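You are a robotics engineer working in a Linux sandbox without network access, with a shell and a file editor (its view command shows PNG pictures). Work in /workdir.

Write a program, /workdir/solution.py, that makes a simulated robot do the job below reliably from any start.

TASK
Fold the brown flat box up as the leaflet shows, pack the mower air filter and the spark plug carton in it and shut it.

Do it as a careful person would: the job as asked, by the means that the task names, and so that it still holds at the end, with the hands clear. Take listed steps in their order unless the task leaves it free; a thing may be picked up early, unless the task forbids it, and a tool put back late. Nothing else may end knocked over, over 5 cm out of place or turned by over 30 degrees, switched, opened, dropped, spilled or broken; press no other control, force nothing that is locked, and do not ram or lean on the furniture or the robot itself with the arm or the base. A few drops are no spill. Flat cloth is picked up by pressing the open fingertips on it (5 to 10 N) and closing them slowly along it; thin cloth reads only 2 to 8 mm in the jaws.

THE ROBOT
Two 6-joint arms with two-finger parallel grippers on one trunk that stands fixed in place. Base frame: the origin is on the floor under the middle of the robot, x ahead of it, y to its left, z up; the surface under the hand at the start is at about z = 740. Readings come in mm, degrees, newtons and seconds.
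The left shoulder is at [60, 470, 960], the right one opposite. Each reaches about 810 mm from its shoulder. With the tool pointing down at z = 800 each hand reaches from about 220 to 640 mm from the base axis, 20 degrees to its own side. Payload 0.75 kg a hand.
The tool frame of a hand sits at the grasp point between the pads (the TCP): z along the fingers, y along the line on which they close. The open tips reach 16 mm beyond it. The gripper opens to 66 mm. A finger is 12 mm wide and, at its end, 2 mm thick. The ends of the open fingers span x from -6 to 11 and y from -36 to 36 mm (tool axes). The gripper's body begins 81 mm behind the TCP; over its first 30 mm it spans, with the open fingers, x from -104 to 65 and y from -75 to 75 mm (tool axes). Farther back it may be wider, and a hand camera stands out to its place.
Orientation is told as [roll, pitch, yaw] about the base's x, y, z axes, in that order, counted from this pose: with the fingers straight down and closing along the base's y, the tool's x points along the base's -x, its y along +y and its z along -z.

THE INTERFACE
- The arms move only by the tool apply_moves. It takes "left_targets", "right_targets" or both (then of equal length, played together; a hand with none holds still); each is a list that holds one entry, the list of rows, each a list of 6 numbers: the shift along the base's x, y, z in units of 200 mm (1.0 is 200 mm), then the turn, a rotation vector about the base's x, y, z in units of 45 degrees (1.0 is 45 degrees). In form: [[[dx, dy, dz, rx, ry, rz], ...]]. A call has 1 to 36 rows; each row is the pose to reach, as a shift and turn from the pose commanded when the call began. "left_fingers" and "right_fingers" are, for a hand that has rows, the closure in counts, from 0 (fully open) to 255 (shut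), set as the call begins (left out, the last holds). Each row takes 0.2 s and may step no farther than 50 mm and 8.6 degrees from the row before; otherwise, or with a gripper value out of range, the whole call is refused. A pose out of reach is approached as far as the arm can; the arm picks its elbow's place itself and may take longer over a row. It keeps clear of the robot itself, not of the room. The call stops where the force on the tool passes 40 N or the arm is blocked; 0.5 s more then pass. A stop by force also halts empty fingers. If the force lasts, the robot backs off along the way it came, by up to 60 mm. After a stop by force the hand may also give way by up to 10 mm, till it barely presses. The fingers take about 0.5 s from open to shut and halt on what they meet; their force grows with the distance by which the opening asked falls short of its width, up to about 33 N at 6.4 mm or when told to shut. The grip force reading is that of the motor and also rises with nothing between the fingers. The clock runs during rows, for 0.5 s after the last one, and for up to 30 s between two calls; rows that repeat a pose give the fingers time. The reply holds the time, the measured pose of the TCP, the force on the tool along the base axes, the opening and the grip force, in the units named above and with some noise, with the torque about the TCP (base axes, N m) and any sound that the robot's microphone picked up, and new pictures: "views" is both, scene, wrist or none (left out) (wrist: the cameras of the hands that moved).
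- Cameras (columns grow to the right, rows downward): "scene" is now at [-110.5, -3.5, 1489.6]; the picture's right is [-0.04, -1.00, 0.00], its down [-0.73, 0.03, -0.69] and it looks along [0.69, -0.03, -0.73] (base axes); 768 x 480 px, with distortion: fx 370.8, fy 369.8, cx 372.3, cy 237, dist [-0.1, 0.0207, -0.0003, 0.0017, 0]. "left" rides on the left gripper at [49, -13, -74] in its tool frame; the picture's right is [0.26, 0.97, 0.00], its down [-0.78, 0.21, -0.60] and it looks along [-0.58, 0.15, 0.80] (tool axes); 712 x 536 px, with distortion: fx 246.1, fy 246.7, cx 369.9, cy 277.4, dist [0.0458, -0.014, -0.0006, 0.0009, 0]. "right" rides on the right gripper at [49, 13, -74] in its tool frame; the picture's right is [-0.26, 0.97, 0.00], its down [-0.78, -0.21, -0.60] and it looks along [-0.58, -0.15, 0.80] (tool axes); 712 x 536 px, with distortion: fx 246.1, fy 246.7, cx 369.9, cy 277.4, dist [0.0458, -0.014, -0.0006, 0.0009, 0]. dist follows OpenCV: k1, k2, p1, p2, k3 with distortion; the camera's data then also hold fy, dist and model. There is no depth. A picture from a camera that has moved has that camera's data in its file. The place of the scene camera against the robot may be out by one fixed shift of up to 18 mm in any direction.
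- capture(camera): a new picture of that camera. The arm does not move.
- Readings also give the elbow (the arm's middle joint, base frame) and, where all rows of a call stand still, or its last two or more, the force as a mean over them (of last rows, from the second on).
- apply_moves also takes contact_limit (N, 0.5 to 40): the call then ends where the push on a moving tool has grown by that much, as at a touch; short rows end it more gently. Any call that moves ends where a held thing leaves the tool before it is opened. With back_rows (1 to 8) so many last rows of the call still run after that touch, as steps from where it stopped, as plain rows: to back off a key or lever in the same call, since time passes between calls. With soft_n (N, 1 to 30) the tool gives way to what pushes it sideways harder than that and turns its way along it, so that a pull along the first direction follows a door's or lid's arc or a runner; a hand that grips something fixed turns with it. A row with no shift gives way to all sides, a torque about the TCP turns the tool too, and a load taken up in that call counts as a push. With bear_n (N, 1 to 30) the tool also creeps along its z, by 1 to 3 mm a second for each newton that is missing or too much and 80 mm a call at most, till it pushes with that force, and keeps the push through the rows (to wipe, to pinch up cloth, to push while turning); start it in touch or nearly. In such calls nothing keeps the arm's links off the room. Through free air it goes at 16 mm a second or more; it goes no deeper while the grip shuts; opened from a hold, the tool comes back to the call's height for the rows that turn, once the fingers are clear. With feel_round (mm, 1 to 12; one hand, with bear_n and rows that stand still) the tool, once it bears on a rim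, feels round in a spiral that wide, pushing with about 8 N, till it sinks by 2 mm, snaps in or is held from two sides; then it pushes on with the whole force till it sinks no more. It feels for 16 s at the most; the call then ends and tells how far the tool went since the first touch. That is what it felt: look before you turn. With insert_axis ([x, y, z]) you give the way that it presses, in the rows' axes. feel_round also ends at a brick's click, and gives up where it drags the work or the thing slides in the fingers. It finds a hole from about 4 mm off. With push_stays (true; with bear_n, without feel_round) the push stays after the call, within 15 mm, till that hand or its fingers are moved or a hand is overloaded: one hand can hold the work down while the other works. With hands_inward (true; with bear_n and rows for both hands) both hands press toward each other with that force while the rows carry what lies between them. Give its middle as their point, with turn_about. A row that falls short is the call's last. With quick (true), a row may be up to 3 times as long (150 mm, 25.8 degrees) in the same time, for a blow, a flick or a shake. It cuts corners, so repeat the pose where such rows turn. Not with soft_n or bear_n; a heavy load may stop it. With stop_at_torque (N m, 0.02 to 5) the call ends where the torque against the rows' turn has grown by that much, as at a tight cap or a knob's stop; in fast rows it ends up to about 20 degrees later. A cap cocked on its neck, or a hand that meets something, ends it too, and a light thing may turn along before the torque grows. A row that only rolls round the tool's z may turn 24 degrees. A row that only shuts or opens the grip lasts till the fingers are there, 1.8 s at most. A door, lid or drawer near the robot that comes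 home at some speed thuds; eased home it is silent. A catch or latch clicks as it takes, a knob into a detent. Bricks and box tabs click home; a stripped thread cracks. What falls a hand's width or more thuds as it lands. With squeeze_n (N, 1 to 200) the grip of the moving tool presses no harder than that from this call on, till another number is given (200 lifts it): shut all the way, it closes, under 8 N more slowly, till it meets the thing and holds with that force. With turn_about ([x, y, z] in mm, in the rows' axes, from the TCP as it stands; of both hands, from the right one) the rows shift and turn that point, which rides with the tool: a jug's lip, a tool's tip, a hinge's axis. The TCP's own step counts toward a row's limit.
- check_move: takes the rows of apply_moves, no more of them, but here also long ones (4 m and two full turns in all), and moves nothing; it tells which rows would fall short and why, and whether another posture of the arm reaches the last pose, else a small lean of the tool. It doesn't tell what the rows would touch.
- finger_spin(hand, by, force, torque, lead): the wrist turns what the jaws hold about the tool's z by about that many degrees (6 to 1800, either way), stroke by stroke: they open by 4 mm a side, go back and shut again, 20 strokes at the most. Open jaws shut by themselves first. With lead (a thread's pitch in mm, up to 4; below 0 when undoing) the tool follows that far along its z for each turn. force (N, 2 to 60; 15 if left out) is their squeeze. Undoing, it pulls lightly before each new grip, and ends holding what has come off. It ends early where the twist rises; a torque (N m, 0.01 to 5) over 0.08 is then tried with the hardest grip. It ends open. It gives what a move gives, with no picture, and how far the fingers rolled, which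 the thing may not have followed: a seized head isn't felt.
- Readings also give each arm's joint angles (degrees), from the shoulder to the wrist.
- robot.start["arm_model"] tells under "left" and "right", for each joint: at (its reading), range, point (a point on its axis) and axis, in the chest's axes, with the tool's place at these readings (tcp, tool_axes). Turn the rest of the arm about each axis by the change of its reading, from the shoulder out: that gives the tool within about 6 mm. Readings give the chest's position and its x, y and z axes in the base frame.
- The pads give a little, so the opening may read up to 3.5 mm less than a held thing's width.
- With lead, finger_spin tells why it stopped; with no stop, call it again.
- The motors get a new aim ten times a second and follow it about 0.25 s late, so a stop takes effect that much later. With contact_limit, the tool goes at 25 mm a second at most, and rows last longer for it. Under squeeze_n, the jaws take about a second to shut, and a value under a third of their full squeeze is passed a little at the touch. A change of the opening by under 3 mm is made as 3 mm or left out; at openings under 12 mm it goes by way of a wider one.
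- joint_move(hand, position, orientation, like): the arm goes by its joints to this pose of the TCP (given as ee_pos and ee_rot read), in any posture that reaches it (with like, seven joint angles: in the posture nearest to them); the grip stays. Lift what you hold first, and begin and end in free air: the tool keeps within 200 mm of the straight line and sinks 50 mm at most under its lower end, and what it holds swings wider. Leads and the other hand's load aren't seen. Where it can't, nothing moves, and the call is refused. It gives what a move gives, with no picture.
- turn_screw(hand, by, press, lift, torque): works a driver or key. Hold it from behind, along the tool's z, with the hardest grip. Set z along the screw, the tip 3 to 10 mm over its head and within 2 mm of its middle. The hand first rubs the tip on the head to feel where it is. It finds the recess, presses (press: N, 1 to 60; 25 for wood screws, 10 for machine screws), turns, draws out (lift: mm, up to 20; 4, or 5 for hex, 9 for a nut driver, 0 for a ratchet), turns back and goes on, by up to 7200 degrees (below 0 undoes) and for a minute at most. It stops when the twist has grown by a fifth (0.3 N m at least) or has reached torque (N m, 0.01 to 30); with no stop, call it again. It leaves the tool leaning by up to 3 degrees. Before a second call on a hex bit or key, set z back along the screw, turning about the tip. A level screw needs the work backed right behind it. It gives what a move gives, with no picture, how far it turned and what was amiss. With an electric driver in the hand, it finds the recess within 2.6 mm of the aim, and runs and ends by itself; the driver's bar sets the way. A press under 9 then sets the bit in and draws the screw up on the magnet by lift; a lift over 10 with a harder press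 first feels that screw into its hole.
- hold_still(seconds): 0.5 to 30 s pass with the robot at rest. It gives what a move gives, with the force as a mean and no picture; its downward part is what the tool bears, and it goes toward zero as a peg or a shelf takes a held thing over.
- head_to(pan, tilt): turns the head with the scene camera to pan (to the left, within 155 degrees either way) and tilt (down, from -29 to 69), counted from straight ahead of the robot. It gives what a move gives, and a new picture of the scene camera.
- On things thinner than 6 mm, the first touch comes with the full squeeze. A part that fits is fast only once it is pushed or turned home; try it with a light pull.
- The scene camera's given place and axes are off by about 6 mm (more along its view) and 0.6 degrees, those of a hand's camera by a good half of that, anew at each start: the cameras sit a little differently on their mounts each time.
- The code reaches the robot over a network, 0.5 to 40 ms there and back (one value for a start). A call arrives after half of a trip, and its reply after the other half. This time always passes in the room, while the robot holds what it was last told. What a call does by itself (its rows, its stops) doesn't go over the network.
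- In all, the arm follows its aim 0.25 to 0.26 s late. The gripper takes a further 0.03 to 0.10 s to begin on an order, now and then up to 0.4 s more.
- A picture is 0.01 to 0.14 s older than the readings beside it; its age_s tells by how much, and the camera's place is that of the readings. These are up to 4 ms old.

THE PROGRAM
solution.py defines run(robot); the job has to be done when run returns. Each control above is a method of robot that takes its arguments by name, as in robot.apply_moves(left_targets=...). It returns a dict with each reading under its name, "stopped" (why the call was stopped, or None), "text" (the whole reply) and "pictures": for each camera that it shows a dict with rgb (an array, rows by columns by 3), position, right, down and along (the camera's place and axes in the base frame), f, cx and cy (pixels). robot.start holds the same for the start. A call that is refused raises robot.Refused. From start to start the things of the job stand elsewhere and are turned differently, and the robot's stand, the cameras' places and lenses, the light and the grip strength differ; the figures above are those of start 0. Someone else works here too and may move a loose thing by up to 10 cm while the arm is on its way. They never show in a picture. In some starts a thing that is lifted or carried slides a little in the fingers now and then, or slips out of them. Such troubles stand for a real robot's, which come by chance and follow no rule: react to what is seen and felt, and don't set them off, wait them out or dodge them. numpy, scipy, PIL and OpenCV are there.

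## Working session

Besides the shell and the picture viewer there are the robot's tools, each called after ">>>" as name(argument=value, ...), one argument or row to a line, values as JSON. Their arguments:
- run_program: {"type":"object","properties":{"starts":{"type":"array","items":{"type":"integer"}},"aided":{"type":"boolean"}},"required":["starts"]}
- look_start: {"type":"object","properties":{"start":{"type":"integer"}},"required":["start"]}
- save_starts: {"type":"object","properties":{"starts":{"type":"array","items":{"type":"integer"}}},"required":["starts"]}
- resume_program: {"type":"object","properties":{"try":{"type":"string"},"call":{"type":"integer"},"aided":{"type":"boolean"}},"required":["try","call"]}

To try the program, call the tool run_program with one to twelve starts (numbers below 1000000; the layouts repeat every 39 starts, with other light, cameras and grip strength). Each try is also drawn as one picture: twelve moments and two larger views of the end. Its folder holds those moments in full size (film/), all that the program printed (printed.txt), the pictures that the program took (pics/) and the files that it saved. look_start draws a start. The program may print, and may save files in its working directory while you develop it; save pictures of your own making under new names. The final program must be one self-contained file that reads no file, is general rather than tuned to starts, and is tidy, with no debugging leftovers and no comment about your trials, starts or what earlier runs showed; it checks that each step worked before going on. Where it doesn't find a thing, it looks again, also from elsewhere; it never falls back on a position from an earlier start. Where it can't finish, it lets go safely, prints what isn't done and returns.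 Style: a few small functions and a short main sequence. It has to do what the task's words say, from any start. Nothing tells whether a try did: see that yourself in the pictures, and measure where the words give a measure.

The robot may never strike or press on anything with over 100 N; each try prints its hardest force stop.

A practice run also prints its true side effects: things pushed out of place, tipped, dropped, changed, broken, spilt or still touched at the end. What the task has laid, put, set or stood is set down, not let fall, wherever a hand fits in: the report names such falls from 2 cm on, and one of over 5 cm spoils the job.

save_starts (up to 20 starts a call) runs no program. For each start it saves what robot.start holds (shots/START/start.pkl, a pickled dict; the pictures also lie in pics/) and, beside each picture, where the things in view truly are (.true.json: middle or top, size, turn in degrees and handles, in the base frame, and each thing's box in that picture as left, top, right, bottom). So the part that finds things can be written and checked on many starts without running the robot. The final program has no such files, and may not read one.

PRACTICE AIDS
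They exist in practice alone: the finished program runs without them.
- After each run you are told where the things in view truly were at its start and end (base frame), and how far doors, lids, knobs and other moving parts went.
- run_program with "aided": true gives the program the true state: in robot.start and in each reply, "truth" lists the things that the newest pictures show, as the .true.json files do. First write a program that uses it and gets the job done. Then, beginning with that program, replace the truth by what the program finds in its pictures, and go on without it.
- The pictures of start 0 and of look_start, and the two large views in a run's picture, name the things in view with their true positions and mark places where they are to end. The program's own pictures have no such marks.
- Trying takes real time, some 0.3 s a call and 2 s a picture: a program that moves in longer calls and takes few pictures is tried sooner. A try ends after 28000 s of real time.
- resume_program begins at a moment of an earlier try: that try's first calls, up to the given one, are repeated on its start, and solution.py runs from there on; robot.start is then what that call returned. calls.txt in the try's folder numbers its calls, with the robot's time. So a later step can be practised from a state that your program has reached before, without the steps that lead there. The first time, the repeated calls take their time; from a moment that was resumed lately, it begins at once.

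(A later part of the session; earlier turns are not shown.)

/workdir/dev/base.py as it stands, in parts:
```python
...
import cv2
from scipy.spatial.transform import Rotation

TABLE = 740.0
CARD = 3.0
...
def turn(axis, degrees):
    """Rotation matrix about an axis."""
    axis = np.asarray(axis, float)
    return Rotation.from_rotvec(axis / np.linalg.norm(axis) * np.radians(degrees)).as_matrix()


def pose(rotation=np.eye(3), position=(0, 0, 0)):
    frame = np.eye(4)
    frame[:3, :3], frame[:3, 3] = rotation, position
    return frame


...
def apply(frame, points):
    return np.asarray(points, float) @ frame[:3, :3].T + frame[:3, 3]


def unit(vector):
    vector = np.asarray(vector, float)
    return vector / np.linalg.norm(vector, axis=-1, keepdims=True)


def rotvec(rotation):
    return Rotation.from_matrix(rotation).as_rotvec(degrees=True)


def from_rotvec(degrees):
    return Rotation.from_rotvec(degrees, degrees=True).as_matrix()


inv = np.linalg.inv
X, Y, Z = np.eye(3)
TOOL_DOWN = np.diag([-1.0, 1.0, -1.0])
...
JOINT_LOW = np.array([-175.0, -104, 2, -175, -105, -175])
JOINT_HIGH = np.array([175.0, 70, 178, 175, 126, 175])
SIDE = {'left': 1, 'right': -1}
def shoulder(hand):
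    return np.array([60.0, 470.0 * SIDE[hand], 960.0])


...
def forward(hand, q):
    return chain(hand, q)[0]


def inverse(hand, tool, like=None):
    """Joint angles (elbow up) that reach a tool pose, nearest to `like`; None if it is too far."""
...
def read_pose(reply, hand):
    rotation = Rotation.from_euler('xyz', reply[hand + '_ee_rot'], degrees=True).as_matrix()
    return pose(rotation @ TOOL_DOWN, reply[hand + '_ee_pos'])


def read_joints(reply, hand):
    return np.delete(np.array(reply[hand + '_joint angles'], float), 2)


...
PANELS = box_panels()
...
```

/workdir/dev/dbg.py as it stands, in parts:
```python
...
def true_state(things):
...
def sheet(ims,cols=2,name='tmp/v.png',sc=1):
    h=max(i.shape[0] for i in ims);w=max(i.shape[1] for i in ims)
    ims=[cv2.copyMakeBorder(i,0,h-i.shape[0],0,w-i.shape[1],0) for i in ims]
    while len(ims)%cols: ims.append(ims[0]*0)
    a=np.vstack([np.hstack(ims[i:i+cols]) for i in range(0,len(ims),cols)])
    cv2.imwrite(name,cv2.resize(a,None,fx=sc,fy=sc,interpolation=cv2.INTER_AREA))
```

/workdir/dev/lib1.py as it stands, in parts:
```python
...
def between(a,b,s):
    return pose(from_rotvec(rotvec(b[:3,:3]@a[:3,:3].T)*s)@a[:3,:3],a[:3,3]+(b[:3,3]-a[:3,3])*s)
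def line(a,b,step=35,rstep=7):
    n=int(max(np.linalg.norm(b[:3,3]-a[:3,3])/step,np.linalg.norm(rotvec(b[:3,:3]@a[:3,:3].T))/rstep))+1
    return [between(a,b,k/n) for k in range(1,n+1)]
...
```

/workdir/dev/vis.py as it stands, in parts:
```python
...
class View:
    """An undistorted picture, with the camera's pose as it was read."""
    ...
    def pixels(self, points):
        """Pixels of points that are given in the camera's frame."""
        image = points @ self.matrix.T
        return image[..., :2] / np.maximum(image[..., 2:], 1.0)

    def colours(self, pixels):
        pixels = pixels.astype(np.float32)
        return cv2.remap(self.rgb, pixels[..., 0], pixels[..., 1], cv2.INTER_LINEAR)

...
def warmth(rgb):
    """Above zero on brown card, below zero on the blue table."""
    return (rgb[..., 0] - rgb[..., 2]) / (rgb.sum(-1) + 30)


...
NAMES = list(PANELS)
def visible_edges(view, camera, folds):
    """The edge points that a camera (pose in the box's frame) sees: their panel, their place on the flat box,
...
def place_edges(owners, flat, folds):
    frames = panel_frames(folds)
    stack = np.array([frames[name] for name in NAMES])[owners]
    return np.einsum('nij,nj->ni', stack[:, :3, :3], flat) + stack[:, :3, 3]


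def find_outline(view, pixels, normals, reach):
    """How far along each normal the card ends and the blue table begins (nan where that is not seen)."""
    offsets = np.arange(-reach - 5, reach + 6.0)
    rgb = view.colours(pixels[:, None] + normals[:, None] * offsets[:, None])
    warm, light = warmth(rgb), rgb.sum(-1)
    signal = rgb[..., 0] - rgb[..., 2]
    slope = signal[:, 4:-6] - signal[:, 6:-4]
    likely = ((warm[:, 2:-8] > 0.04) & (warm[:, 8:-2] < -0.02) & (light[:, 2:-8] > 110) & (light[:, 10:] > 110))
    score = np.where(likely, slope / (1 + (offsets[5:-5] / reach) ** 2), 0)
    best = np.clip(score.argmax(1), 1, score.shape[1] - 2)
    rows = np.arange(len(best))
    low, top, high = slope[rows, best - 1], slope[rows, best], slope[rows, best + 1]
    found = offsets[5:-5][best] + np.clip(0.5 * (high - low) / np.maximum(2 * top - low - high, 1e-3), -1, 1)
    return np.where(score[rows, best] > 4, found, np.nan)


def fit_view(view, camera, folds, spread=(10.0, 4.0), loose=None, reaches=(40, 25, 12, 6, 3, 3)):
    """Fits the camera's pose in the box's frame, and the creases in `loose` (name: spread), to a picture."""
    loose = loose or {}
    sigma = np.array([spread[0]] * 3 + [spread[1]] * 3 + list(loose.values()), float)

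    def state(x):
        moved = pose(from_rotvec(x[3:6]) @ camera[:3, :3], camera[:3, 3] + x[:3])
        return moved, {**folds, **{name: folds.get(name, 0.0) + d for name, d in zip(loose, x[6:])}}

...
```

```bash
cd /workdir; cat $(ls -d runs/*|tail -1)/log.txt
```

```text
 2.2 [400. 180. 850.] dq [-0.1 -1.2  0.3  0.4  0.3 -0.2] dp [-1.1 -0.1  7.8] [-0.7 -0.3  0.1] F [ 1.5 -2.3  2.4] 
same 2.9 [400. 180. 850.] dq [-0.2 -1.1  0.5  0.5 -0.  -0.4] dp [-0.7  0.6  6.2] [-0.8 -0.3  0.1] F [ 1.4 -1.2  2.8] 
same 5.6 [400. 180. 850.] dq [-0.2 -1.   0.6  0.5 -0.1 -0.4] dp [-1.4  1.3  5.7] [-0.7 -0.2  0.1] F [ 0.8 -0.8  2.4] 
2 -3 6.3 [400. 180. 847.] dq [-0.2 -1.1  0.5  0.5  0.  -0.4] dp [-0.8  0.7  6.8] [-0.7 -0.3  0.1] F [ 1.1 -1.   2.2] 
2 -3 7.0 [400. 180. 844.] dq [-0.2 -1.2  0.4  0.5  0.1 -0.4] dp [-0.6  0.8  7.5] [-0.8 -0.3  0.1] F [ 0.9 -1.1  2.1] 
2 -3 7.7 [400. 180. 841.] dq [-0.2 -1.3  0.5  0.5  0.1 -0.4] dp [-0.7  0.8  8. ] [-0.8 -0.3  0.1] F [ 0.4 -1.9  2.1] 
2 3 8.4 [400. 180. 844.] dq [-0.2 -1.   0.6  0.5 -0.2 -0.4] dp [-0.9  1.   4.8] [-0.7 -0.2  0.1] F [-0.3  0.4  0.6] 
2 3 9.1 [400. 180. 847.] dq [-0.3 -0.7  0.8  0.5 -0.3 -0.4] dp [-2.3  2.2  1.9] [-0.4  0.1  0.1] F [-1.3  1.   0.5] 
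2 3 9.8 [400. 180. 850.] dq [-0.3 -0.4  1.   0.5 -0.3 -0.4] dp [-3.4  3.  -1.3] [-0.2  0.4  0.1] F [-2.   1.  -1.1] 
2 3 10.6 [400. 180. 853.] dq [-0.3 -0.1  1.1  0.5 -0.3 -0.4] dp [-4.2  4.2 -3.9] [0.1 0.8 0.1] F [ 1.6 -1.6 -1.4] 
2 3 11.3 [400. 180. 856.] dq [-0.3  0.1  1.3  0.5 -0.8 -0.4] dp [-4.2  4.3 -6.8] [0.1 0.8 0.1] F [ 2.3 -1.6 -2.3] 
0 -3 12.0 [397. 180. 856.] dq [-0.4  0.5  0.7  0.5 -0.5 -0.6] dp [-2.   3.9 -6.9] [0.2 0.8 0.1] F [ 5.3 -4.9 -1.8] 
0 -3 12.7 [394. 180. 856.] dq [-0.5  0.7  0.5  0.5 -0.2 -0.7] dp [-1.7  4.2 -7.6] [0.3 1.  0.1] F [ 6.7 -4.2 -0.7] 
0 -3 13.4 [391. 180. 856.] dq [-0.4  0.7  0.6  0.5 -0.2 -0.5] dp [-2.8  4.4 -7.7] [0.4 1.1 0.2] F [ 6.1 -4.8 -2.1] 
0 3 14.1 [394. 180. 856.] dq [-0.2  0.3  1.2  0.5 -0.4 -0.3] dp [-5.9  4.5 -7.5] [0.4 1.1 0.2] F [ 2.3 -1.6 -1.9] 
0 3 14.8 [397. 180. 856.] dq [-0.  -0.1  1.7  0.5 -0.6 -0.2] dp [-6.9  4.6 -6.5] [0.3 1.  0.2] F [-2.7  1.4 -2.9] 
0 3 15.5 [400. 180. 856.] dq [-0.1 -0.5  1.7  0.5 -0.7 -0.3] dp [-6.7  4.4 -3.9] [0.1 0.7 0.1] F [-5.   3.1 -1.8] 
0 3 16.2 [403. 180. 856.] dq [-0.1 -0.8  1.6  0.5 -0.5 -0.3] dp [-5.6  3.4 -0.5] [-0.2  0.4  0.1] F [-4.4  3.  -0.2] 
0 3 17.0 [406. 180. 856.] dq [-0.1 -1.2  1.6  0.5 -0.5 -0.3] dp [-5.3  2.9  2.4] [-0.4  0.1  0.1] F [-5.1  5.  -0.2] 
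1 -20 17.7 [406. 160. 856.] dq [-0.4 -1.4  1.7  0.5 -0.7 -0.6] dp [-3.2  4.7  3.4] [-0.6 -0.   0.1] F [-5.4  5.   0.5] 
1 -20 18.4 [406. 140. 856.] dq [-0.1 -1.4  1.7  0.5 -0.7 -0.3] dp [-3.7  3.3  3.6] [-0.6 -0.   0.1] F [-5.9  4.9 -0.8] 
1 20 19.1 [406. 160. 856.] dq [ 0.   1.   0.4  0.5 -0.1 -0.1] dp [-4.5  1.3 -9.8] [0.5 1.2 0.2] F [ 6.7 -5.8 -1.7] 
1 20 19.8 [406. 180. 856.] dq [ 0.   0.9  0.5  0.5 -0.3 -0.2] dp [-4.5  1.8 -9.4] [0.4 1.2 0.1] F [ 7.1 -5.2 -1.9] 
1 slow -20 22.5 [406. 160. 856.] dq [-0.4 -1.3  1.5  0.5 -0.5 -0.6] dp [-2.6  4.3  3.5] [-0.6 -0.   0.1] F [-5.1  6.6  0.8] 
1 slow -20 25.2 [406. 140. 856.] dq [-0.3 -1.6  1.9  0.5 -0.7 -0.4] dp [-3.3  4.9  4. ] [-0.6 -0.   0.1] F [-6.7  6.1 -0.1] 
1 slow 20 27.9 [406. 160. 856.] dq [-0.1  0.7  0.9  0.5 -0.3 -0.3] dp [-5.   3.7 -9.6] [0.5 1.2 0.1] F [ 6. -6. -1.] 
1 slow 20 30.6 [406. 180. 856.] dq [ 0.   0.8  0.7  0.5 -0.2 -0.3] dp [-4.8  2.1 -8.9] [0.4 1.2 0.1] F [ 6.6 -6.9 -2.3] 
down 32.2 [406. 180. 775.] dq [-0.1 -1.6  1.4  0.6 -0.7 -0.4] dp [-2.3  0.1  7.7] [-1.  -0.5  0.1] F [ 1.4 -1.6  2.5] 
down 33.3 [406. 180. 771.] dq [-0.1 -1.5  1.4  0.6 -0.6 -0.5] dp [-2.3  0.9  6.9] [-0.9 -0.4  0.1] F [ 0.6 -0.7  2.2] 
down 34.4 [406. 180. 767.] dq [-0.2 -1.5  1.3  0.6 -0.5 -0.5] dp [-2.5  1.2  6.9] [-0.8 -0.4  0.1] F [ 0.1 -0.7  2.1] 
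down 35.5 [406. 180. 763.] dq [-0.2 -1.7  1.4  0.6 -0.6 -0.5] dp [-2.   1.1  8.2] [-0.9 -0.5  0.1] F [ 0.9 -1.2  2.4] 
down 36.6 [406. 180. 759.] dq [-0.2 -1.5  1.4  0.6 -0.5 -0.5] dp [-2.4  1.4  7.2] [-0.8 -0.3  0.1] F [-0.4 -0.1  2.1] 
down 37.7 [406. 180. 755.] dq [-0.2 -1.6  1.4  0.6 -0.6 -0.5] dp [-2.2  1.4  7.7] [-0.8 -0.4  0.1] F [ 0.2 -0.7  2. ] 
down 38.8 [406. 180. 751.] dq [-0.2 -1.9  1.5  0.6 -0.3 -0.6] dp [-2.4  1.4  9.2] [-0.8 -0.3  0.1] F [-1.9  1.9  6.2] 
down 39.9 [406. 180. 747.] dq [-0.2 -2.4  1.5  0.6 -0.  -0.6] dp [-1.9  1.  13.1] [-0.9 -0.5 -0. ] F [-4.1  2.9 14. ] 
down 41.0 [406. 180. 743.] dq [-0.2 -2.9  1.5  0.6  0.2 -0.7] dp [-1.3  0.6 17.3] [-1.1 -0.7 -0. ] F [-6.5  5.3 18.6] 
down 42.2 [406. 180. 739.] dq [-0.2 -3.4  1.6  0.6  0.2 -0.8] dp [ 0.5 -0.6 21.1] [-1.5 -1.1 -0. ] F [-8.2  7.  24.6] 
up 43.5 [406. 180. 800.] dq [-0.2  0.8  1.8  0.6 -0.9 -0.6] dp [ -8.7   7.2 -13.2] [0.7 1.5 0.1] F [ 0.2  0.2 -3.9] 
limit 46.5 [406. 180. 730.] dq [-0.2 -4.6  1.6  0.6  2.5 -0.5] dp [-2.5  1.5 30.5] [-0.7 -0.2  0.2] F [-0.5  0.2  2.8] stopped in row 12 (left hand): the force on the tool changed by as much as was asked; the commanded pose now lies on the row's line, as far along as the tool got
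clock: 46.5
left_ee_pos: [403.5, 181.5, 760.5]
left_ee_rot: [-0.7, -0.2, 0.2]
left_contact_force: [-0.5, 0.2, 2.8]
left_torque: [-0.15, -0.09, -0.01]
left_grip_width: 0.0
left_grasp_force: 17.5
left_joint angles: [39.8, 36.7, 0.0, 96.3, 0.6, 46.5, 39.5]
left_elbow: [235.1, 324.9, 1165.1]
right_ee_pos: [318.4, -153.9, 1029.3]
right_ee_rot: [-0.8, 0.5, 0.1]
right_contact_force: [0.5, -0.5, -0.1]
right_torque: [0.07, 0.0, 0.03]
right_grip_width: 66.0
right_grasp_force: 0.0
right_joint angles: [50.8, 10.2, 0.0, 82.7, -0.1, 88.0, 50.6]
right_elbow: [131.0, -383.1, 1244.8]
left joints allow a turn about the tool's z of: [210.0, -130.0]
chest position: [-0.1, -0.1, 960.0]
chest axes: [[1.0, 0.0, 0.
same 47.6 [406. 180. 730.] dq [-0.2 -4.6  1.6  0.6  2.5 -0.5] dp [-2.8  1.8 30.5] [-0.6 -0.1  0.1] F [ 1.4 -1.2  0.3] 
same 48.7 [406. 180. 730.] dq [-0.2 -4.6  1.6  0.6  2.5 -0.5] dp [-2.9  1.8 30.5] [-0.6 -0.1  0.1] F [ 2.  -1.3  0.3] 
```

```bash
cd /workdir
cat > dev/t5.py <<'EOF'
from dbg import *
ims=[]
for s,h in ((0,'left'),(5,'left'),(28,'right'),(9,'right')):
    d=pickle.load(open(f'shots/{s}/start.pkl','rb'))
    v=View(d['pictures'][h]);C=inv(read_pose(d,h))@v.pose
    if s in(0,28): print(np.array2string(C,precision=4))
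    im=(255*(v.rgb[...,::-1]/255)**0.5).astype(np.uint8)
    k=3;x0,y0=220,160
    im=cv2.resize(im[y0:y0+170,x0:x0+300],None,fx=k,fy=k,interpolation=cv2.INTER_CUBIC)
    for x in(-6,6):
        for y in(-35,-33,33,35):
            for z in (16,):
                p=(v.pixels(apply(inv(C),[x,y,z]))-[x0,y0]+0.5)*k
                cv2.circle(im,tuple(p.astype(int)),2,(0,0,255),-1)
    ims.append(im)
sheet(ims)
EOF
python3 dev/t5.py
```

```text
[[  0.2554  -0.7765  -0.576   47.9457]
 [  0.9668   0.2052   0.1521 -12.9266]
 [  0.0001  -0.5958   0.8032 -73.9238]
 [  0.       0.       0.       1.    ]]
[[ -0.2565  -0.7758  -0.5764  48.7633]
 [  0.9665  -0.2056  -0.1533  13.0104]
 [  0.0004  -0.5965   0.8026 -73.986 ]
 [  0.       0.       0.       1.    ]]
```

View /workdir/tmp/v.png

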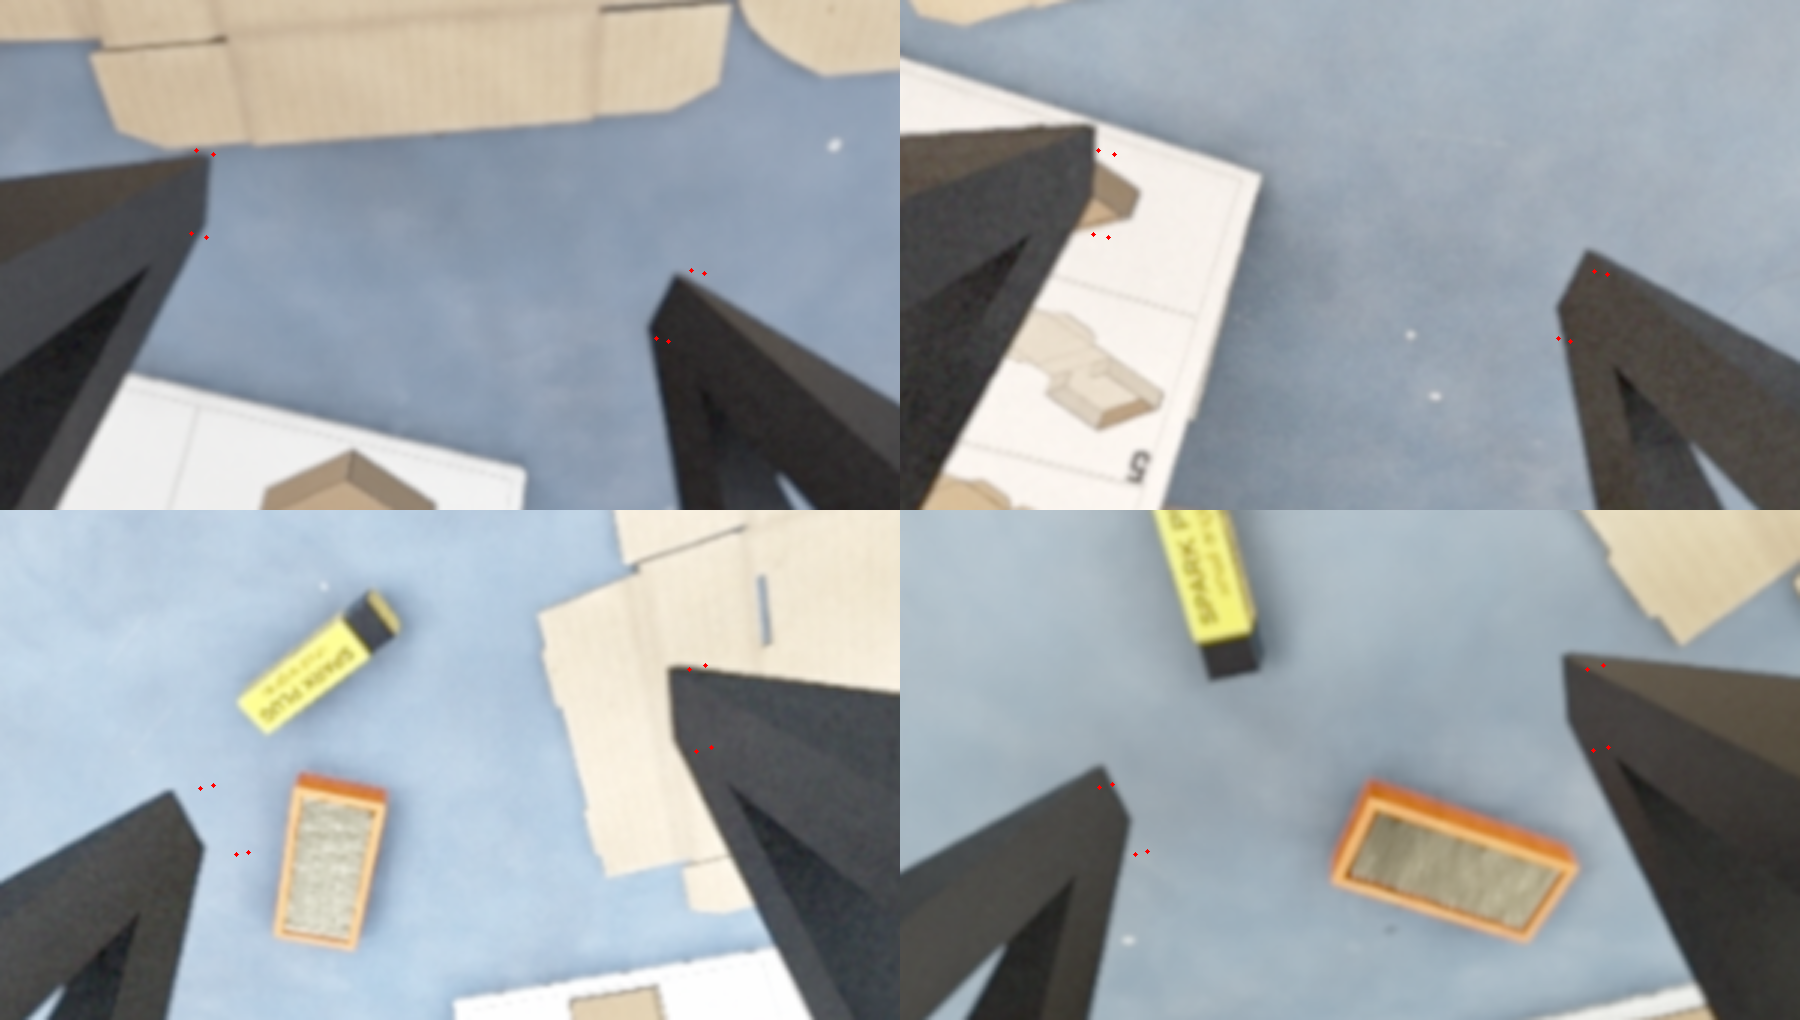

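```bash
cd /workdir; cat > dev/t6.py <<'EOF'
from dbg import *
from scipy.optimize import least_squares
np.set_printoptions(precision=2)
def lines(p):
    xa,xb,k2,k3,t,m=p;P=[];D=[];O=[]
    for s in(1,-1):
        for x in np.linspace(xa+2,xb-2,6): P.append([x,s*33,16]);D.append([1,0,0]);O.append([0,0,1])
        for d in np.linspace(4,28,9):
            P.append([xa-k2*d,s*33,16-d]);D.append([-k2,0,-1]);O.append([-1,0,0])
            P.append([xb+k3*d,s*(33+t+m*d),16-d]);D.append([k3,s*m,-1]);O.append([1,s*1.0,0])
    return np.array(P),np.array(D),np.array(O,float)
def proj(v,C,t,P): return v.pixels(apply(inv(C),P-t))
def measure(v,C,t,p,reach):
    P,D,O=lines(p);px=proj(v,C,t,P)
    n=unit((proj(v,C,t,P+D)-px)[:,::-1]*[1,-1]);n*=np.sign(((proj(v,C,t,P+O)-px)*n).sum(1,keepdims=True))
    off=np.arange(-reach-1,reach+2.)
    g=v.colours(px[:,None]+n[:,None]*off[:,None]).sum(-1)
    sl=g[:,2:]-g[:,:-2];sc=sl/(g[:,:-2]+60)
    b=np.clip(sc.argmax(1),1,sl.shape[1]-2);r=np.arange(len(b))
    b=np.clip(b+(sl[r,b+1]>sl[r,b]),1,sl.shape[1]-2)
    f=off[1:-1][b]+np.clip(.5*(sl[r,b+1]-sl[r,b-1])/np.maximum(2*sl[r,b]-sl[r,b+1]-sl[r,b-1],1e-3),-1,1)
    return px+n*f[:,None],n
V=[]
for s in range(39):
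    d=pickle.load(open(f'shots/{s}/start.pkl','rb'))
    for h in SIDE:
        v=View(d['pictures'][h]);V.append((v,inv(read_pose(d,h))@v.pose,h))
for h in SIDE: 
    Cs=[c for v,c,k in V if k==h];print(h,np.mean([c[:3,3] for c in Cs],0),np.array2string(Rotation.from_matrix([c[:3,:3] for c in Cs]).mean().as_rotvec(degrees=True),precision=3))
p=np.array([-5,5,0.3,0.3,1.5,0.25]);T=np.zeros((len(V),3))
for it,reach in enumerate((20,14,8,4,4)):
    M=[measure(v,C,t,p,reach) for (v,C,_),t in zip(V,T)]
    def r1(t,i,p): return np.r_[((proj(V[i][0],V[i][1],t,lines(p)[0])-M[i][0])*M[i][1]).sum(1),t/6]
    T=np.array([least_squares(r1,T[i],args=(i,p),loss='soft_l1').x for i in range(len(V))])
    def rall(x):
        T=x[6:].reshape(-1,3);return np.r_[np.concatenate([r1(T[i],i,x[:6]) for i in range(len(V))])]
    from scipy.sparse import lil_matrix
    S=lil_matrix((51*len(V),6+3*len(V)));S[:,:6]=1
    for i in range(len(V)): S[51*i:51*i+51,6+3*i:9+3*i]=1
    r=least_squares(rall,np.r_[p,T.ravel()],jac_sparsity=S,loss='soft_l1',max_nfev=15,x_scale='jac');p=r.x[:6];T=r.x[6:].reshape(-1,3)
    print(p,np.median(np.abs(r.fun)),T[::2].mean(0),T[1::2].mean(0),T.std(0))
print(T[36:38],T[8:10]);print(np.sort(np.abs(r.fun).reshape(len(V),-1).mean(1))[-8:]);print(np.sort(np.linalg.norm(T,axis=1))[[0,10,39,60,-2,-1]])
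EOF
python3 dev/t6.py
```

```text
left [ 48.5  -12.83 -73.78] [-31.14  -23.95   72.438]
right [ 48.64  12.89 -74.21] [-25.671 -33.351 100.808]
[-1.08  8.76  0.18  0.22  0.45  0.37] 0.4262643743546185 [0.1  0.63 0.26] [-0.58 -0.45  1.74] [2.51 2.   3.54]
[-1.28  8.81  0.18  0.21  0.72  0.42] 0.40524568535484196 [ 0.3   0.55 -0.39] [-0.4  -0.35  1.01] [2.53 2.1  3.62]
[-1.22  8.92  0.18  0.2   0.61  0.43] 0.3932473031652459 [ 0.36  0.56 -0.37] [-0.35 -0.34  0.81] [2.56 2.12 3.47]
[-1.2   8.89  0.18  0.2   0.83  0.42] 0.3842653500759314 [ 0.38  0.57 -0.35] [-0.35 -0.34  0.75] [2.61 2.12 3.44]
[-1.21  8.85  0.18  0.2   0.96  0.42] 0.38315705593137045 [ 0.39  0.57 -0.33] [-0.37 -0.34  0.74] [2.64 2.12 3.42]
[[ 3.86  3.72 -3.01]
 [-2.88 -0.07  3.81]] [[ 1.83  0.32 -4.75]
 [-6.02 -1.19 -3.1 ]]
[0.73 0.73 0.74 0.75 0.79 0.79 1.08 1.5 ]
[ 0.92  2.63  4.11  5.39 10.22 11.38]
```

```bash
cd /workdir
python3 - <<'EOF'
import re
s=open('/workdir/dev/base.py').read()
s=s.replace('''    axis = np.asarray(axis, float)
    return Rotation.from_rotvec(axis / np.linalg.norm(axis) * np.radians(degrees)).as_matrix()
''','''    return from_rotvec(unit(axis) * degrees)
''')
s=s.replace('''    return Rotation.from_rotvec(degrees, degrees=True).as_matrix()
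''','''    return cv2.Rodrigues(np.radians(np.asarray(degrees, float)))[0]
''')
s=s.replace('''inv = np.linalg.inv
''','''def between(a, b, share):
    """The pose that lies this share of the way from a to b."""
    rotation = from_rotvec(rotvec(b[:3, :3] @ a[:3, :3].T) * share) @ a[:3, :3]
    return pose(rotation, a[:3, 3] + (b[:3, 3] - a[:3, 3]) * share)


def gap(a, b):
    """Distance and angle between two poses."""
    return np.linalg.norm(a[:3, 3] - b[:3, 3]), np.linalg.norm(rotvec(b[:3, :3] @ a[:3, :3].T))


def shifted(frame, shift):
    return pose(position=shift) @ frame


inv = np.linalg.inv
''')
open('/workdir/dev/base.py','w').write(s)
s=open('/workdir/dev/vis.py').read()
i=s.index('def fit_view')
open('/workdir/dev/oldfit.py','w').write(s[i:])
s=s[:i]+'''def peak(slope, best):
    """Sub-pixel place of each row's maximum near the column `best`."""
    rows, best = np.arange(len(best)), np.clip(best, 1, slope.shape[1] - 2)
    low, top, high = slope[rows, best - 1], slope[rows, best], slope[rows, best + 1]
    return best + np.clip(0.5 * (high - low) / np.maximum(2 * top - low - high, 1e-3), -1, 1)


def finger_outline():
    """Points on the open fingertips' outline in the tool's frame, with the outline's direction and outer side."""
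    points = []
    for s in (1, -1):
        points += [([x, s * 33, 16], X, Z) for x in np.linspace(0.8, 6.8, 6)]
        for d in np.linspace(4, 28, 9):
            points.append(([-1.2 - 0.18 * d, s * 33, 16 - d], [-0.18, 0, -1], -X))
            points.append(([8.85 + 0.2 * d, s * (34 + 0.42 * d), 16 - d], [0.2, s * 0.42, -1], X + s * Y))
    return np.array(points, float).transpose(1, 0, 2)


def mount_shift(view, mount):
    """How far a hand camera sits from its nominal mount, from where it sees the open fingertips; None if unclear."""
    points, along, outward = finger_outline()

    def pixels(shift, extra=0):
        return view.pixels(apply(inv(mount), points + extra - shift))

    shift = np.zeros(3)
    for reach in (22, 14, 8, 4, 4):
        start = pixels(shift)
        normals = unit((pixels(shift, along) - start)[:, ::-1] * [1, -1])
        normals *= np.sign(((pixels(shift, outward) - start) * normals).sum(1, keepdims=True))
        light = view.colours(start[:, None] + normals[:, None] * np.arange(-reach - 1, reach + 2.0)[:, None]).sum(-1)
        slope = light[:, 2:] - light[:, :-2]
        best = (slope / (light[:, 1:-1] + 100)).argmax(1)
        target = start + normals * (peak(slope, best) - reach)[:, None]
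        fit = least_squares(lambda x: np.r_[((pixels(x) - target) * normals).sum(1), x / 6], shift, loss='soft_l1')
        shift = fit.x
    return shift if np.median(np.abs(fit.fun)) < 0.8 else None


def table_map(view, camera, cell=4.0):
    """The picture as a plan of the table, and the base x, y of each of its cells."""
    grid = np.stack(np.meshgrid(np.arange(60, 800, cell), np.arange(-520, 700, cell), indexing='ij'), -1)
    points = np.concatenate([grid, np.full_like(grid[..., :1], TABLE + CARD)], -1)
    return view.colours(view.pixels(apply(inv(camera), points))), grid


def find_flat_box(view, cell=4.0, half=85):
    """Rough x, y and turn of the flat box in a picture, or None."""
    rgb, grid = table_map(view, view.pose, cell)
    warm, lit = warmth(rgb), rgb.sum(-1) > 150
    evidence = (lit & (warm > 0.06)).astype(np.float32) - (lit & (warm < -0.03))
    evidence = np.pad(evidence, half)
    best = (-np.inf,)
    for yaw in range(-180, 180, 3):
        shape = np.zeros((2 * half + 1,) * 2, np.uint8)
        for _, _, _, outline in PANELS.values():
            corners = outline @ turn(Z, yaw)[:2, :2].T / cell + half
            cv2.fillPoly(shape, [np.round(corners[:, ::-1]).astype(np.int32)], 1)
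        stencil = 2.0 * shape - cv2.dilate(shape, np.ones((7, 7), np.uint8))
        score = cv2.matchTemplate(evidence, stencil.astype(np.float32), cv2.TM_CCORR) / shape.sum()
        if score.max() > best[0]:
            best = (score.max(), *grid[np.unravel_index(score.argmax(), score.shape)], yaw)
    return np.array(best[1:]) if best[0] > 0.45 else None


class Belief:
    """A Kalman filter over what is only roughly known: the joints' zero errors, the cameras' mounts,
    the box's place on the table and the angles of its creases."""

    SPREAD = {'left joints': [1.2] * 3 + [3.0] * 3, 'left mount': [3.0] * 3 + [0.25] * 3,
              'right joints': [1.2] * 3 + [3.0] * 3, 'right mount': [3.0] * 3 + [0.25] * 3,
              'scene mount': [12.0] * 3 + [0.6] * 3, 'jitter': [0.6] * 3 + [0.15] * 3, 'box': [20.0, 20.0, 4.0],
              **{name: [1e-3] for name in NAMES[1:]}}

    def __init__(self):
        ends = np.cumsum([len(spread) for spread in self.SPREAD.values()])
        self.at = {key: np.arange(end - len(spread), end) for (key, spread), end in zip(self.SPREAD.items(), ends)}
        self.x = np.zeros(ends[-1])
        self.cov = np.diag(np.concatenate(list(self.SPREAD.values())) ** 2)

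    def __getitem__(self, key):
        values = self.x[self.at[key]]
        return values[0] if len(values) == 1 else values

    def expect(self, key, value, spread):
        """Replaces what is known about a quantity."""
        at = self.at[key]
        self.x[at] = value
        self.cov[at, :] = self.cov[:, at] = 0
        self.cov[at, at] = np.square(spread)

    def loosen(self, key, spread):
        self.cov[self.at[key], self.at[key]] += np.square(spread)

    def doubt(self, key):
        return np.sqrt(self.cov[self.at[key], self.at[key]])

    def box(self, x=None):
        px, py, yaw = (self.x if x is None else x)[self.at['box']]
        return pose(turn(Z, yaw), [px, py, TABLE])

    def folds(self, x=None):
        return {name: (self.x if x is None else x)[self.at[name][0]] for name in NAMES[1:]}

    def camera(self, name, view, reply, x=None):
        """The true pose of the camera that took a picture."""
        x = self.x if x is None else x
        error = x[self.at[name + ' mount']] + x[self.at['jitter']] * (name != 'scene')
        error = pose(from_rotvec(error[3:]), error[:3])
        if name == 'scene':
            return view.pose @ error
        tool = read_pose(reply, name)
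        joints = inverse(name, tool, read_joints(reply, name))
        return forward(name, joints + x[self.at[name + ' joints']]) @ error @ inv(tool) @ view.pose

    def update(self, name, reply, reaches=(12, 8, 5, 3, 3)):
        """Fits the box's edges to a picture. Returns how many edge points agree with it."""
        view = View(reply['pictures'][name])
        self.expect('jitter', 0.0, self.SPREAD['jitter'])
        prior, x = inv(self.cov), self.x.copy()
        keys = [key for key in self.at if key.split()[0] not in {'left', 'right', 'scene'} - {name}]
        free = [i for key in keys for i in self.at[key] if self.cov[i, i] > 1e-4]

        def in_box(x):
            return inv(self.box(x)) @ self.camera(name, view, reply, x)

        def predicted(x):
            return view.pixels(apply(inv(in_box(x)), place_edges(owners, flat, self.folds(x))))

        for reach in reaches:
            owners, flat, normals, behind, _ = visible_edges(view, in_box(x), self.folds(x))
            if len(owners) < 10:
                return 0
            pixels = predicted(x)
            offset = np.where(behind < 0, find_outline(view, pixels, normals, reach), np.nan)
            found = ~np.isnan(offset)
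            owners, flat, normals, pixels, offset = owners[found], flat[found], normals[found], pixels[found], offset[found]
            if len(owners) < 10:
                return 0
            slopes = np.zeros((len(owners), len(x)))
            for i in free:
                slopes[:, i] = ((predicted(x + np.eye(len(x))[i] * 0.01) - pixels) * normals).sum(1) / 0.01
            step = np.zeros(len(x))
            for scale in reach / np.array([1.0, 2, 3, 4, 5]):
                error = offset - slopes @ step
                weight = 1 / (1 + (error / scale) ** 2) ** 2 / (scale + 1) ** 2
                information = prior + slopes.T @ (slopes * weight[:, None])
                step = np.linalg.solve(information, slopes.T @ (weight * offset) + prior @ (self.x - x))
            x = x + step
        self.x, self.cov = x, inv(information)
        self.last = (view, in_box(x), int((np.abs(error) < 1).sum()), len(found), float(np.sqrt(np.mean(np.minimum(error ** 2, 4)))))
        return int((np.abs(error) < 1).sum())
'''
s=s.replace('''    best = np.clip(score.argmax(1), 1, score.shape[1] - 2)
    rows = np.arange(len(best))
    low, top, high = slope[rows, best - 1], slope[rows, best], slope[rows, best + 1]
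    found = offsets[5:-5][best] + np.clip(0.5 * (high - low) / np.maximum(2 * top - low - high, 1e-3), -1, 1)
    return np.where(score[rows, best] > 4, found, np.nan)
''','''    return np.where(score.max(1) > 4, peak(slope, score.argmax(1)) - reach, np.nan)
''')
open('/workdir/dev/vis.py','w').write(s)
s=open('/workdir/dev/base.py').read()
s=s.replace('from scipy.spatial','from scipy.optimize import least_squares\nfrom scipy.spatial')
open('/workdir/dev/base.py','w').write(s)
EOF
cat > dev/t7.py <<'EOF'
from dbg import *
import json,time
for s in range(39):
    d=pickle.load(open(f'shots/{s}/start.pkl','rb'));t=time.time()
    B,_=true_state(json.load(open(f'shots/{s}/pics/000_scene.true.json'))['things'])
    tr=np.r_[B[:2,3],rotvec(B[:3,:3])[2]]
    g=find_flat_box(View(d['pictures']['scene']))
    b=Belief();b.expect('box',g,[20,20,4]);out=[]
    out.append(b.update('scene',d))
    for h in SIDE:
        v=View(d['pictures'][h]);m=mount_shift(v,inv(read_pose(d,h))@v.pose)
        if m is None: out.append('nomount');continue
        b.expect(h+' mount',[*m,0,0,0],[.7,.7,1,.25,.25,.25])
        out.append(b.update(h,d,(40,25,12,6,3,3)));out.append(round(b.last[4],2))
    if s%3==0 or 'nomount' in out or np.abs(b['box']-tr).max()>8: print(s,g-tr,b['box']-tr,out,round(time.time()-t,1))
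EOF
python3 dev/t7.py
```

```text
0 [ 6.7  2.2 -0.9] [ 1.8  2.8 -0.1] [196, 166, 0.16, 83, 0.1] 0.5
2 [27.8  3.  -2.2] [10.   4.9 -0. ] [223, 206, 0.16, 42, 0.17] 0.5
3 [25.2 17.8  0.9] [7.1 4.7 0.3] [246, 229, 0.21, 69, 0.21] 0.5
4 [16.9 18.7 -2.2] [ 6.4  2.5 -0.5] [172, 172, 0.15, 'nomount'] 0.3
6 [ 5.3  3.2 -2.4] [-1.6  7.1 -0.4] [191, 147, 0.19, 75, 0.44] 0.5
9 [17.5 -9.3  0.3] [ 1.8 -3.3  0.1] [179, 148, 0.23, 94, 0.2] 0.4
12 [-5.5  6.1  0.5] [-1.3 -2.5 -0.2] [209, 183, 0.18, 74, 0.26] 0.5
15 [20.   1.9 -1.1] [-0.8  5.7 -0.1] [276, 169, 0.18, 'nomount'] 0.4
18 [23.7  2.6  1. ] [ 7.5  2.3 -0.2] [253, 264, 0.15, 88, 0.39] 0.5
21 [ 6.  11.4 -1.2] [ 7.9 -5.4  0.1] [268, 'nomount', 127, 0.27] 0.3
24 [ 1.6 -2.   0.7] [0.3 2.1 0.6] [293, 280, 0.18, 69, 0.28] 0.5
27 [ 4.1 -0.7 -0.3] [-3.2  1.6  0.3] [295, 206, 0.16, 77, 0.17] 0.4
30 [33.5  0.7  1. ] [ 5.4  8.3 -0.1] [215, 184, 0.2, 'nomount'] 0.3
33 [-1.1  9.9 -0.6] [-2.9 -0.7  0.5] [258, 234, 0.18, 75, 0.18] 0.4
35 [ 9.  14.4  0.9] [8.1 5.6 0.4] [295, 258, 0.15, 53, 0.31] 0.5
36 [-6.2  8.9 -0.2] [2.8 0.6 0.2] [289, 231, 0.17, 141, 0.24] 0.4
```

```bash
cd /workdir; sed -i 's/np.median(np.abs(fit.fun)) < 0.8/np.median(np.abs(fit.fun)) < 1.3/' dev/vis.py; cat > dev/mot.py <<'EOF'


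# ---------------------------------------------------------------- moving

class Trouble(Exception):
    """A step did not work and cannot be mended."""


class Arm:
    """One arm. It turns true tool poses into rows, leading each joint by what its friction holds it back."""

    def __init__(self, hand, belief, reply):
        self.hand, self.belief = hand, belief
        self.aim = read_pose(reply, hand)
        self.joints = self.wanted = self.sent = inverse(hand, self.aim, read_joints(reply, hand))
        self.way = np.zeros(6)
        self.lag = np.array([np.zeros(6), [0.25, 1.1, 0.6, 0.6, 0.4, 0.3]])
        self.lag_cov = np.array([np.diag([0.6, 0.25]) ** 2] * 6)
        self.travel = np.zeros(6)
        self.opening = reply[hand + '_grip_width']

    def tool(self):
        """Where the tool truly is."""
        return forward(self.hand, self.joints + self.belief[self.hand + ' joints'])

    def goal(self):
        """Where the tool was last asked to be."""
        return forward(self.hand, self.wanted + self.belief[self.hand + ' joints'])

    def solve(self, path, joints=None):
        """The joint readings along a path of true tool poses; None if the arm cannot follow it."""
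        zero = self.belief[self.hand + ' joints']
        joints, result = self.wanted if joints is None else joints, []
        for tool in path:
            following = inverse(self.hand, tool, joints + zero)
            if following is None:
                return None
            following = following - zero
            if ((following < JOINT_LOW + [3, 3, 16, 3, 3, 3]).any() or (following > JOINT_HIGH - 3).any()
                    or np.abs(following - joints).max() > 30):
                return None
            joints = following
            result.append(joints)
        return result

    def rows(self, course):
        """The rows for a course of joint readings."""
        start, rows = self.aim, []
        for joints in course:
            step = joints - self.wanted
            self.travel = np.where(step * self.travel >= 0, self.travel + step, step)
            self.way = np.clip(self.way + step / 0.12, -1, 1)
            self.wanted, self.sent = joints, joints - self.lag[0] + self.lag[1] * self.way
            aim = forward(self.hand, self.sent)
            distance, angle = gap(self.aim, aim)
            self.aim = between(self.aim, aim, 1 / max(1, distance / 49, angle / 8.4))
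            rows.append([*(self.aim[:3, 3] - start[:3, 3]) / 200, *rotvec(self.aim[:3, :3] @ start[:3, :3].T) / 45])
        return rows

    def read(self, reply):
        self.joints = inverse(self.hand, read_pose(reply, self.hand), read_joints(reply, self.hand))
        if self.joints is None:
            self.joints = read_joints(reply, self.hand)
        self.opening = reply[self.hand + '_grip_width']

    def learn(self):
        """After a move through free air: updates how far each joint trails its command."""
        for j in np.flatnonzero((np.abs(self.way) == 1) & (np.abs(self.travel) > 0.2)):
            seen = np.array([1, -self.way[j]])
            cov = self.lag_cov[j] + np.diag([0.15, 0.08]) ** 2
            gain = cov @ seen / (seen @ cov @ seen + 0.1 ** 2)
            self.lag[:, j] += gain * (self.joints[j] - self.sent[j] - seen @ self.lag[:, j])
            self.lag[1, j] = np.clip(self.lag[1, j], 0.05, 2.5)
            self.lag_cov[j] = cov - np.outer(gain, seen @ cov)

    def restart(self):
        """After a stop, the robot takes the place where the tool stands as its command."""
        self.wanted = self.sent = self.joints
        self.aim, self.way = forward(self.hand, self.joints), np.zeros(6)


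def sample(start, waypoints, speed):
    """Poses, one for each row, along straight lines through the waypoints at `speed` mm a row, easing in at the end."""
    corners = [start, *waypoints]
    lengths = [max(d / speed, a / min(5.5, speed * 0.5), 1e-6) for d, a in map(gap, corners, corners[1:])]
    marks = np.r_[0, np.cumsum(lengths)]
    easing = [d for d in (1.5 / speed, 5 / speed, 12 / speed, 24 / speed) if d < min(1.6, marks[-1] * 0.8) and speed > 3]
    steady = marks[-1] - max(easing, default=0)
    times = np.r_[np.linspace(0, steady, int(np.ceil(steady)) + 1)[1:], marks[-1] - np.array([0, *easing][-2::-1])]
    legs = np.clip(np.searchsorted(marks, times) - 1, 0, len(lengths) - 1)
    return [between(corners[i], corners[i + 1], (t - marks[i]) / lengths[i]) for i, t in zip(legs, times)]


class Rig:
    """The robot with what is known about it and about the box."""

    def __init__(self, robot):
        self.robot, self.reply, self.belief = robot, robot.start, Belief()
        self.arms = {hand: Arm(hand, self.belief, robot.start) for hand in SIDE}

    def play(self, courses, fingers=None, free=True, **options):
        """Plays courses of joint readings, for one hand or both together."""
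        count = max(map(len, courses.values()))
        courses = {hand: [course[min(i, len(course) - 1)] for i in range(count + 1)] for hand, course in courses.items()}
        for first in range(0, count + 1, 36):
            call = {hand + '_targets': [self.arms[hand].rows(course[first:first + 36])] for hand, course in courses.items()}
            call.update({hand + '_fingers': int(round(255 * (1 - width / 66))) for hand, width in (fingers or {}).items()})
            self.reply = self.robot.apply_moves(**call, **options)
            for arm in self.arms.values():
                arm.read(self.reply)
            if self.reply['stopped'] or 'out of reach' in self.reply['text']:
                for hand in courses:
                    self.arms[hand].restart()
                note('stopped', self.reply['stopped'] or self.reply['text'])
                return False
        for hand in courses if free else ():
            self.arms[hand].learn()
        return True

    def move(self, hand, *waypoints, speed=28.0, fingers=None, free=True, settle=None, **options):
        """Moves the tool through true poses; with `settle`, goes on until it is that near to the last one."""
        arm = self.arms[hand]
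        course = arm.solve(sample(arm.goal(), waypoints, speed))
        if course is None:
            raise Trouble(f'the {hand} arm cannot follow its path')
        done = self.play({hand: course}, None if fingers is None else {hand: fingers}, free, **options)
        for _ in range(4 if done and settle else 0):
            if gap(arm.tool(), arm.goal())[0] < settle:
                break
            arm.wanted = arm.joints
            self.play({hand: [course[-1]]})
        note(hand, 'goal', apply(inv(self.belief.box()), apply(arm.goal(), [0,0,16])), 'err', (arm.tool()-arm.goal())[:3,3]@self.belief.box()[:3,:3], 'F', np.array(self.reply[hand+'_contact_force']), 'w', arm.opening, 't', self.reply['clock'])
        return done

    def look(self, camera, reaches=(12, 8, 5, 3, 3)):
        """Takes a picture and fits the box to it. Returns how many edge points agree."""
        reply = {**self.reply, **self.robot.capture(camera=camera)}
        before = self.belief.x.copy(), self.belief.cov.copy()
        agreed = self.belief.update(camera, reply, reaches)
        keep_look(self, camera, reply, before, agreed)
        return agreed
EOF
cat > dev/lib2.py <<'EOF'

import pickle,os
np.set_printoptions(precision=1,suppress=True,linewidth=220)
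LOG=[]
TXT=open('log.txt','w')
def note(*a):
    print(*a,file=TXT); TXT.flush()
TN={'right side':'side+','left side':'side-','front wall':'front','wall top':'rim','inner wall':'inner','back wall':'back','lid':'lid','lid flap':'flap',
 'right front ear':'front ear+','left front ear':'front ear-','right back ear':'back ear+','left back ear':'back ear-','right lid wing':'wing+','left lid wing':'wing-'}
def tru(o):
    f={TN[t['name'][15:]]:t['now'] for t in o.get('truth',[]) if t['name'][15:] in TN}
    b=[t for t in o.get('truth',[]) if t['name']=='brown flat box']
    return (f"{b[0]['centre']} {b[0]['yaw']:.0f} t{b[0]['tilt']} " if b else '')+' '.join(f'{k}={f[k]:.0f}' for k in NAMES if k in f and abs(f[k])>0.7)
def keep_look(rig,camera,reply,before,agreed):
    b=rig.belief
    LOG.append(dict(camera=camera,reply=reply,before=before,after=(b.x.copy(),b.cov.copy())))
    note('LOOK',len(LOG)-1,camera,agreed,b.last[3:] if agreed else '',b['box'],' '.join(f'{k}={v:.0f}' for k,v in b.folds().items() if abs(v)>0.7),'| TRUE',tru(reply))
def peek(rig,camera='scene',tag=''):
    o={**rig.reply,**rig.robot.capture(camera=camera)};b=rig.belief
    LOG.append(dict(camera=camera,reply=o,before=(b.x.copy(),b.cov.copy()),after=(b.x.copy(),b.cov.copy())))
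    note('PEEK',len(LOG)-1,tag,o['clock'],tru(o))
    return o
def dump():
    pickle.dump(LOG,open('log.pkl','wb'))
def save_state(rig,name,**extra):
    d=dict(x=rig.belief.x,cov=rig.belief.cov,arms={h:{k:v for k,v in a.__dict__.items() if k!='belief'} for h,a in rig.arms.items()},extra=extra,rig={k:v for k,v in rig.__dict__.items() if k not in('robot','reply','belief','arms')})
    pickle.dump(d,open(f'state_{name}.pkl','wb'));note('STATE',name,'calls',rig.robot.n,'clock',rig.reply['clock'])
def load_state(rig,path):
    d=pickle.load(open(path,'rb'))
    rig.belief.x,rig.belief.cov=d['x'],d['cov']
    for h,a in rig.arms.items(): a.__dict__.update(d['arms'][h])
    rig.__dict__.update(d['rig'])
    return d['extra']
class Counted:
    def __init__(s,r): s.r=r;s.n=0;s.start=r.start;s.Refused=r.Refused
    def __getattr__(s,k):
        f=getattr(s.r,k)
        def g(*a,**kw):
            s.n+=1;return f(*a,**kw)
        return g
def run(robot):
    import traceback
    rig=Rig(Counted(robot))
    try: main(rig)
    except Exception: note(traceback.format_exc())
    dump()
EOF
cat > dev/cal.py <<'EOF'


# ---------------------------------------------------------------- getting to know the arms

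def tool_frame(pointing, jaw, position=(0, 0, 0)):
    """The tool's pose with the fingers along `pointing` and its y as near to `jaw` as can be."""
    z = unit(pointing)
    y = unit(jaw - z * (z @ jaw))
    return pose(np.array([np.cross(y, z), y, z]).T, position)


def park(hand):
    return pose(TOOL_DOWN, [340, 400 * SIDE[hand], 1000])


def survey_poses(rig, hand):
    """Tool poses of varied lean and roll from which the hand's camera sees the flat box."""
    arm, middle = rig.arms[hand], apply(rig.belief.box(), [0, 20 + 50 * SIDE[hand], 0])
    heading = unit((middle - shoulder(hand)) * [1, 1, 0])
    across = np.cross(Z, heading)
    poses = []
    for lean, swing, roll in ((10, 0, 20), (45, 25, -50), (20, -25, 70), (35, 0, 0), (5, 15, -20)):
        pointing = turn(heading, swing * SIDE[hand]) @ turn(across, -lean) @ -Z
        frame = tool_frame(pointing, turn(Z, roll * SIDE[hand]) @ across)
        sight = frame[:3, :3] @ unit([-0.25, 0, 1])
        place = middle - sight * 130 / -sight[2]
        place[0] = np.clip(place[0], 290 + 120 * pointing[0], 440)
        for _ in range(40):
            joints = inverse(hand, shifted(frame, place))
            if joints is not None and joints[2] > 40:
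                break
            place = place + unit((shoulder(hand) - place) * [0.3, 1, 0]) * 10
        poses.append(shifted(frame, place))
    return poses


def survey(rig):
    """Finds the flat box and learns the arms' and cameras' errors from it."""
    belief = rig.belief
    for hand in SIDE:
        view = View(rig.robot.start['pictures'][hand])
        shift = mount_shift(view, inv(read_pose(rig.robot.start, hand)) @ view.pose)
        belief.expect(hand + ' mount', [*shift, 0, 0, 0], [0.7, 0.7, 1.0, 0.25, 0.25, 0.25])
    rig.play({hand: arm.solve(sample(arm.goal(), [park(hand)], 28)) for hand, arm in rig.arms.items()})
    reply = rig.robot.head_to(pan=3, tilt=54)
    belief.expect('box', find_flat_box(View(reply['pictures']['scene'])), [20, 20, 4])
    belief.update('scene', reply)
    for hand in SIDE:
        for count, tool in enumerate(survey_poses(rig, hand)):
            try:
                rig.move(hand, tool)
            except Trouble:
                note('skip')
                continue
            rig.look(hand, (40, 25, 12, 6, 3, 3) if count < 3 else (12, 6, 3, 3))
        note(hand, belief[hand + ' joints'], belief.doubt(hand + ' joints'), belief[hand + ' mount'], *rig.arms[hand].lag)
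        rig.move(hand, park(hand))
EOF
cat > dev/e4.py <<'EOF'
def main(rig):
    survey(rig)
    save_state(rig,'cal')
    note(os.getcwd(),os.listdir('/workdir') if os.path.exists('/workdir') else None)
    # gripper portraits
    T=tool_frame(unit([0,-1,-0.6]),X,[400,60,860])
    rig.move('left',T,fingers=30,settle=1)
    look=tool_frame(-Z,Y,[330,10,960])@pose(turn(Z,-60))
    rig.move('right',shifted(look,[0,-120,0]),settle=1)
    for a in (0,45,90,135):
        rig.move('left',T@pose(turn(Z,a)),settle=1)
        peek(rig,'right')
EOF
cat > dev/b.sh <<'EOF'
#!/bin/bash
cd /workdir/dev; cat base.py vis.py mot.py cal.py $(for f in "$@"; do echo $f.py; done) lib2.py > ../solution.py; python3 -c "compile(open('/workdir/solution.py').read(),'s','exec')"
EOF
chmod +x dev/b.sh; dev/b.sh e4; echo 'cd /workdir; cut -c1-${2:-230} $(ls -d runs/*|tail -1)/log.txt | tail -n ${1:-60}' > dev/l.sh; chmod +x dev/l.sh
```

```text
(no output)
```

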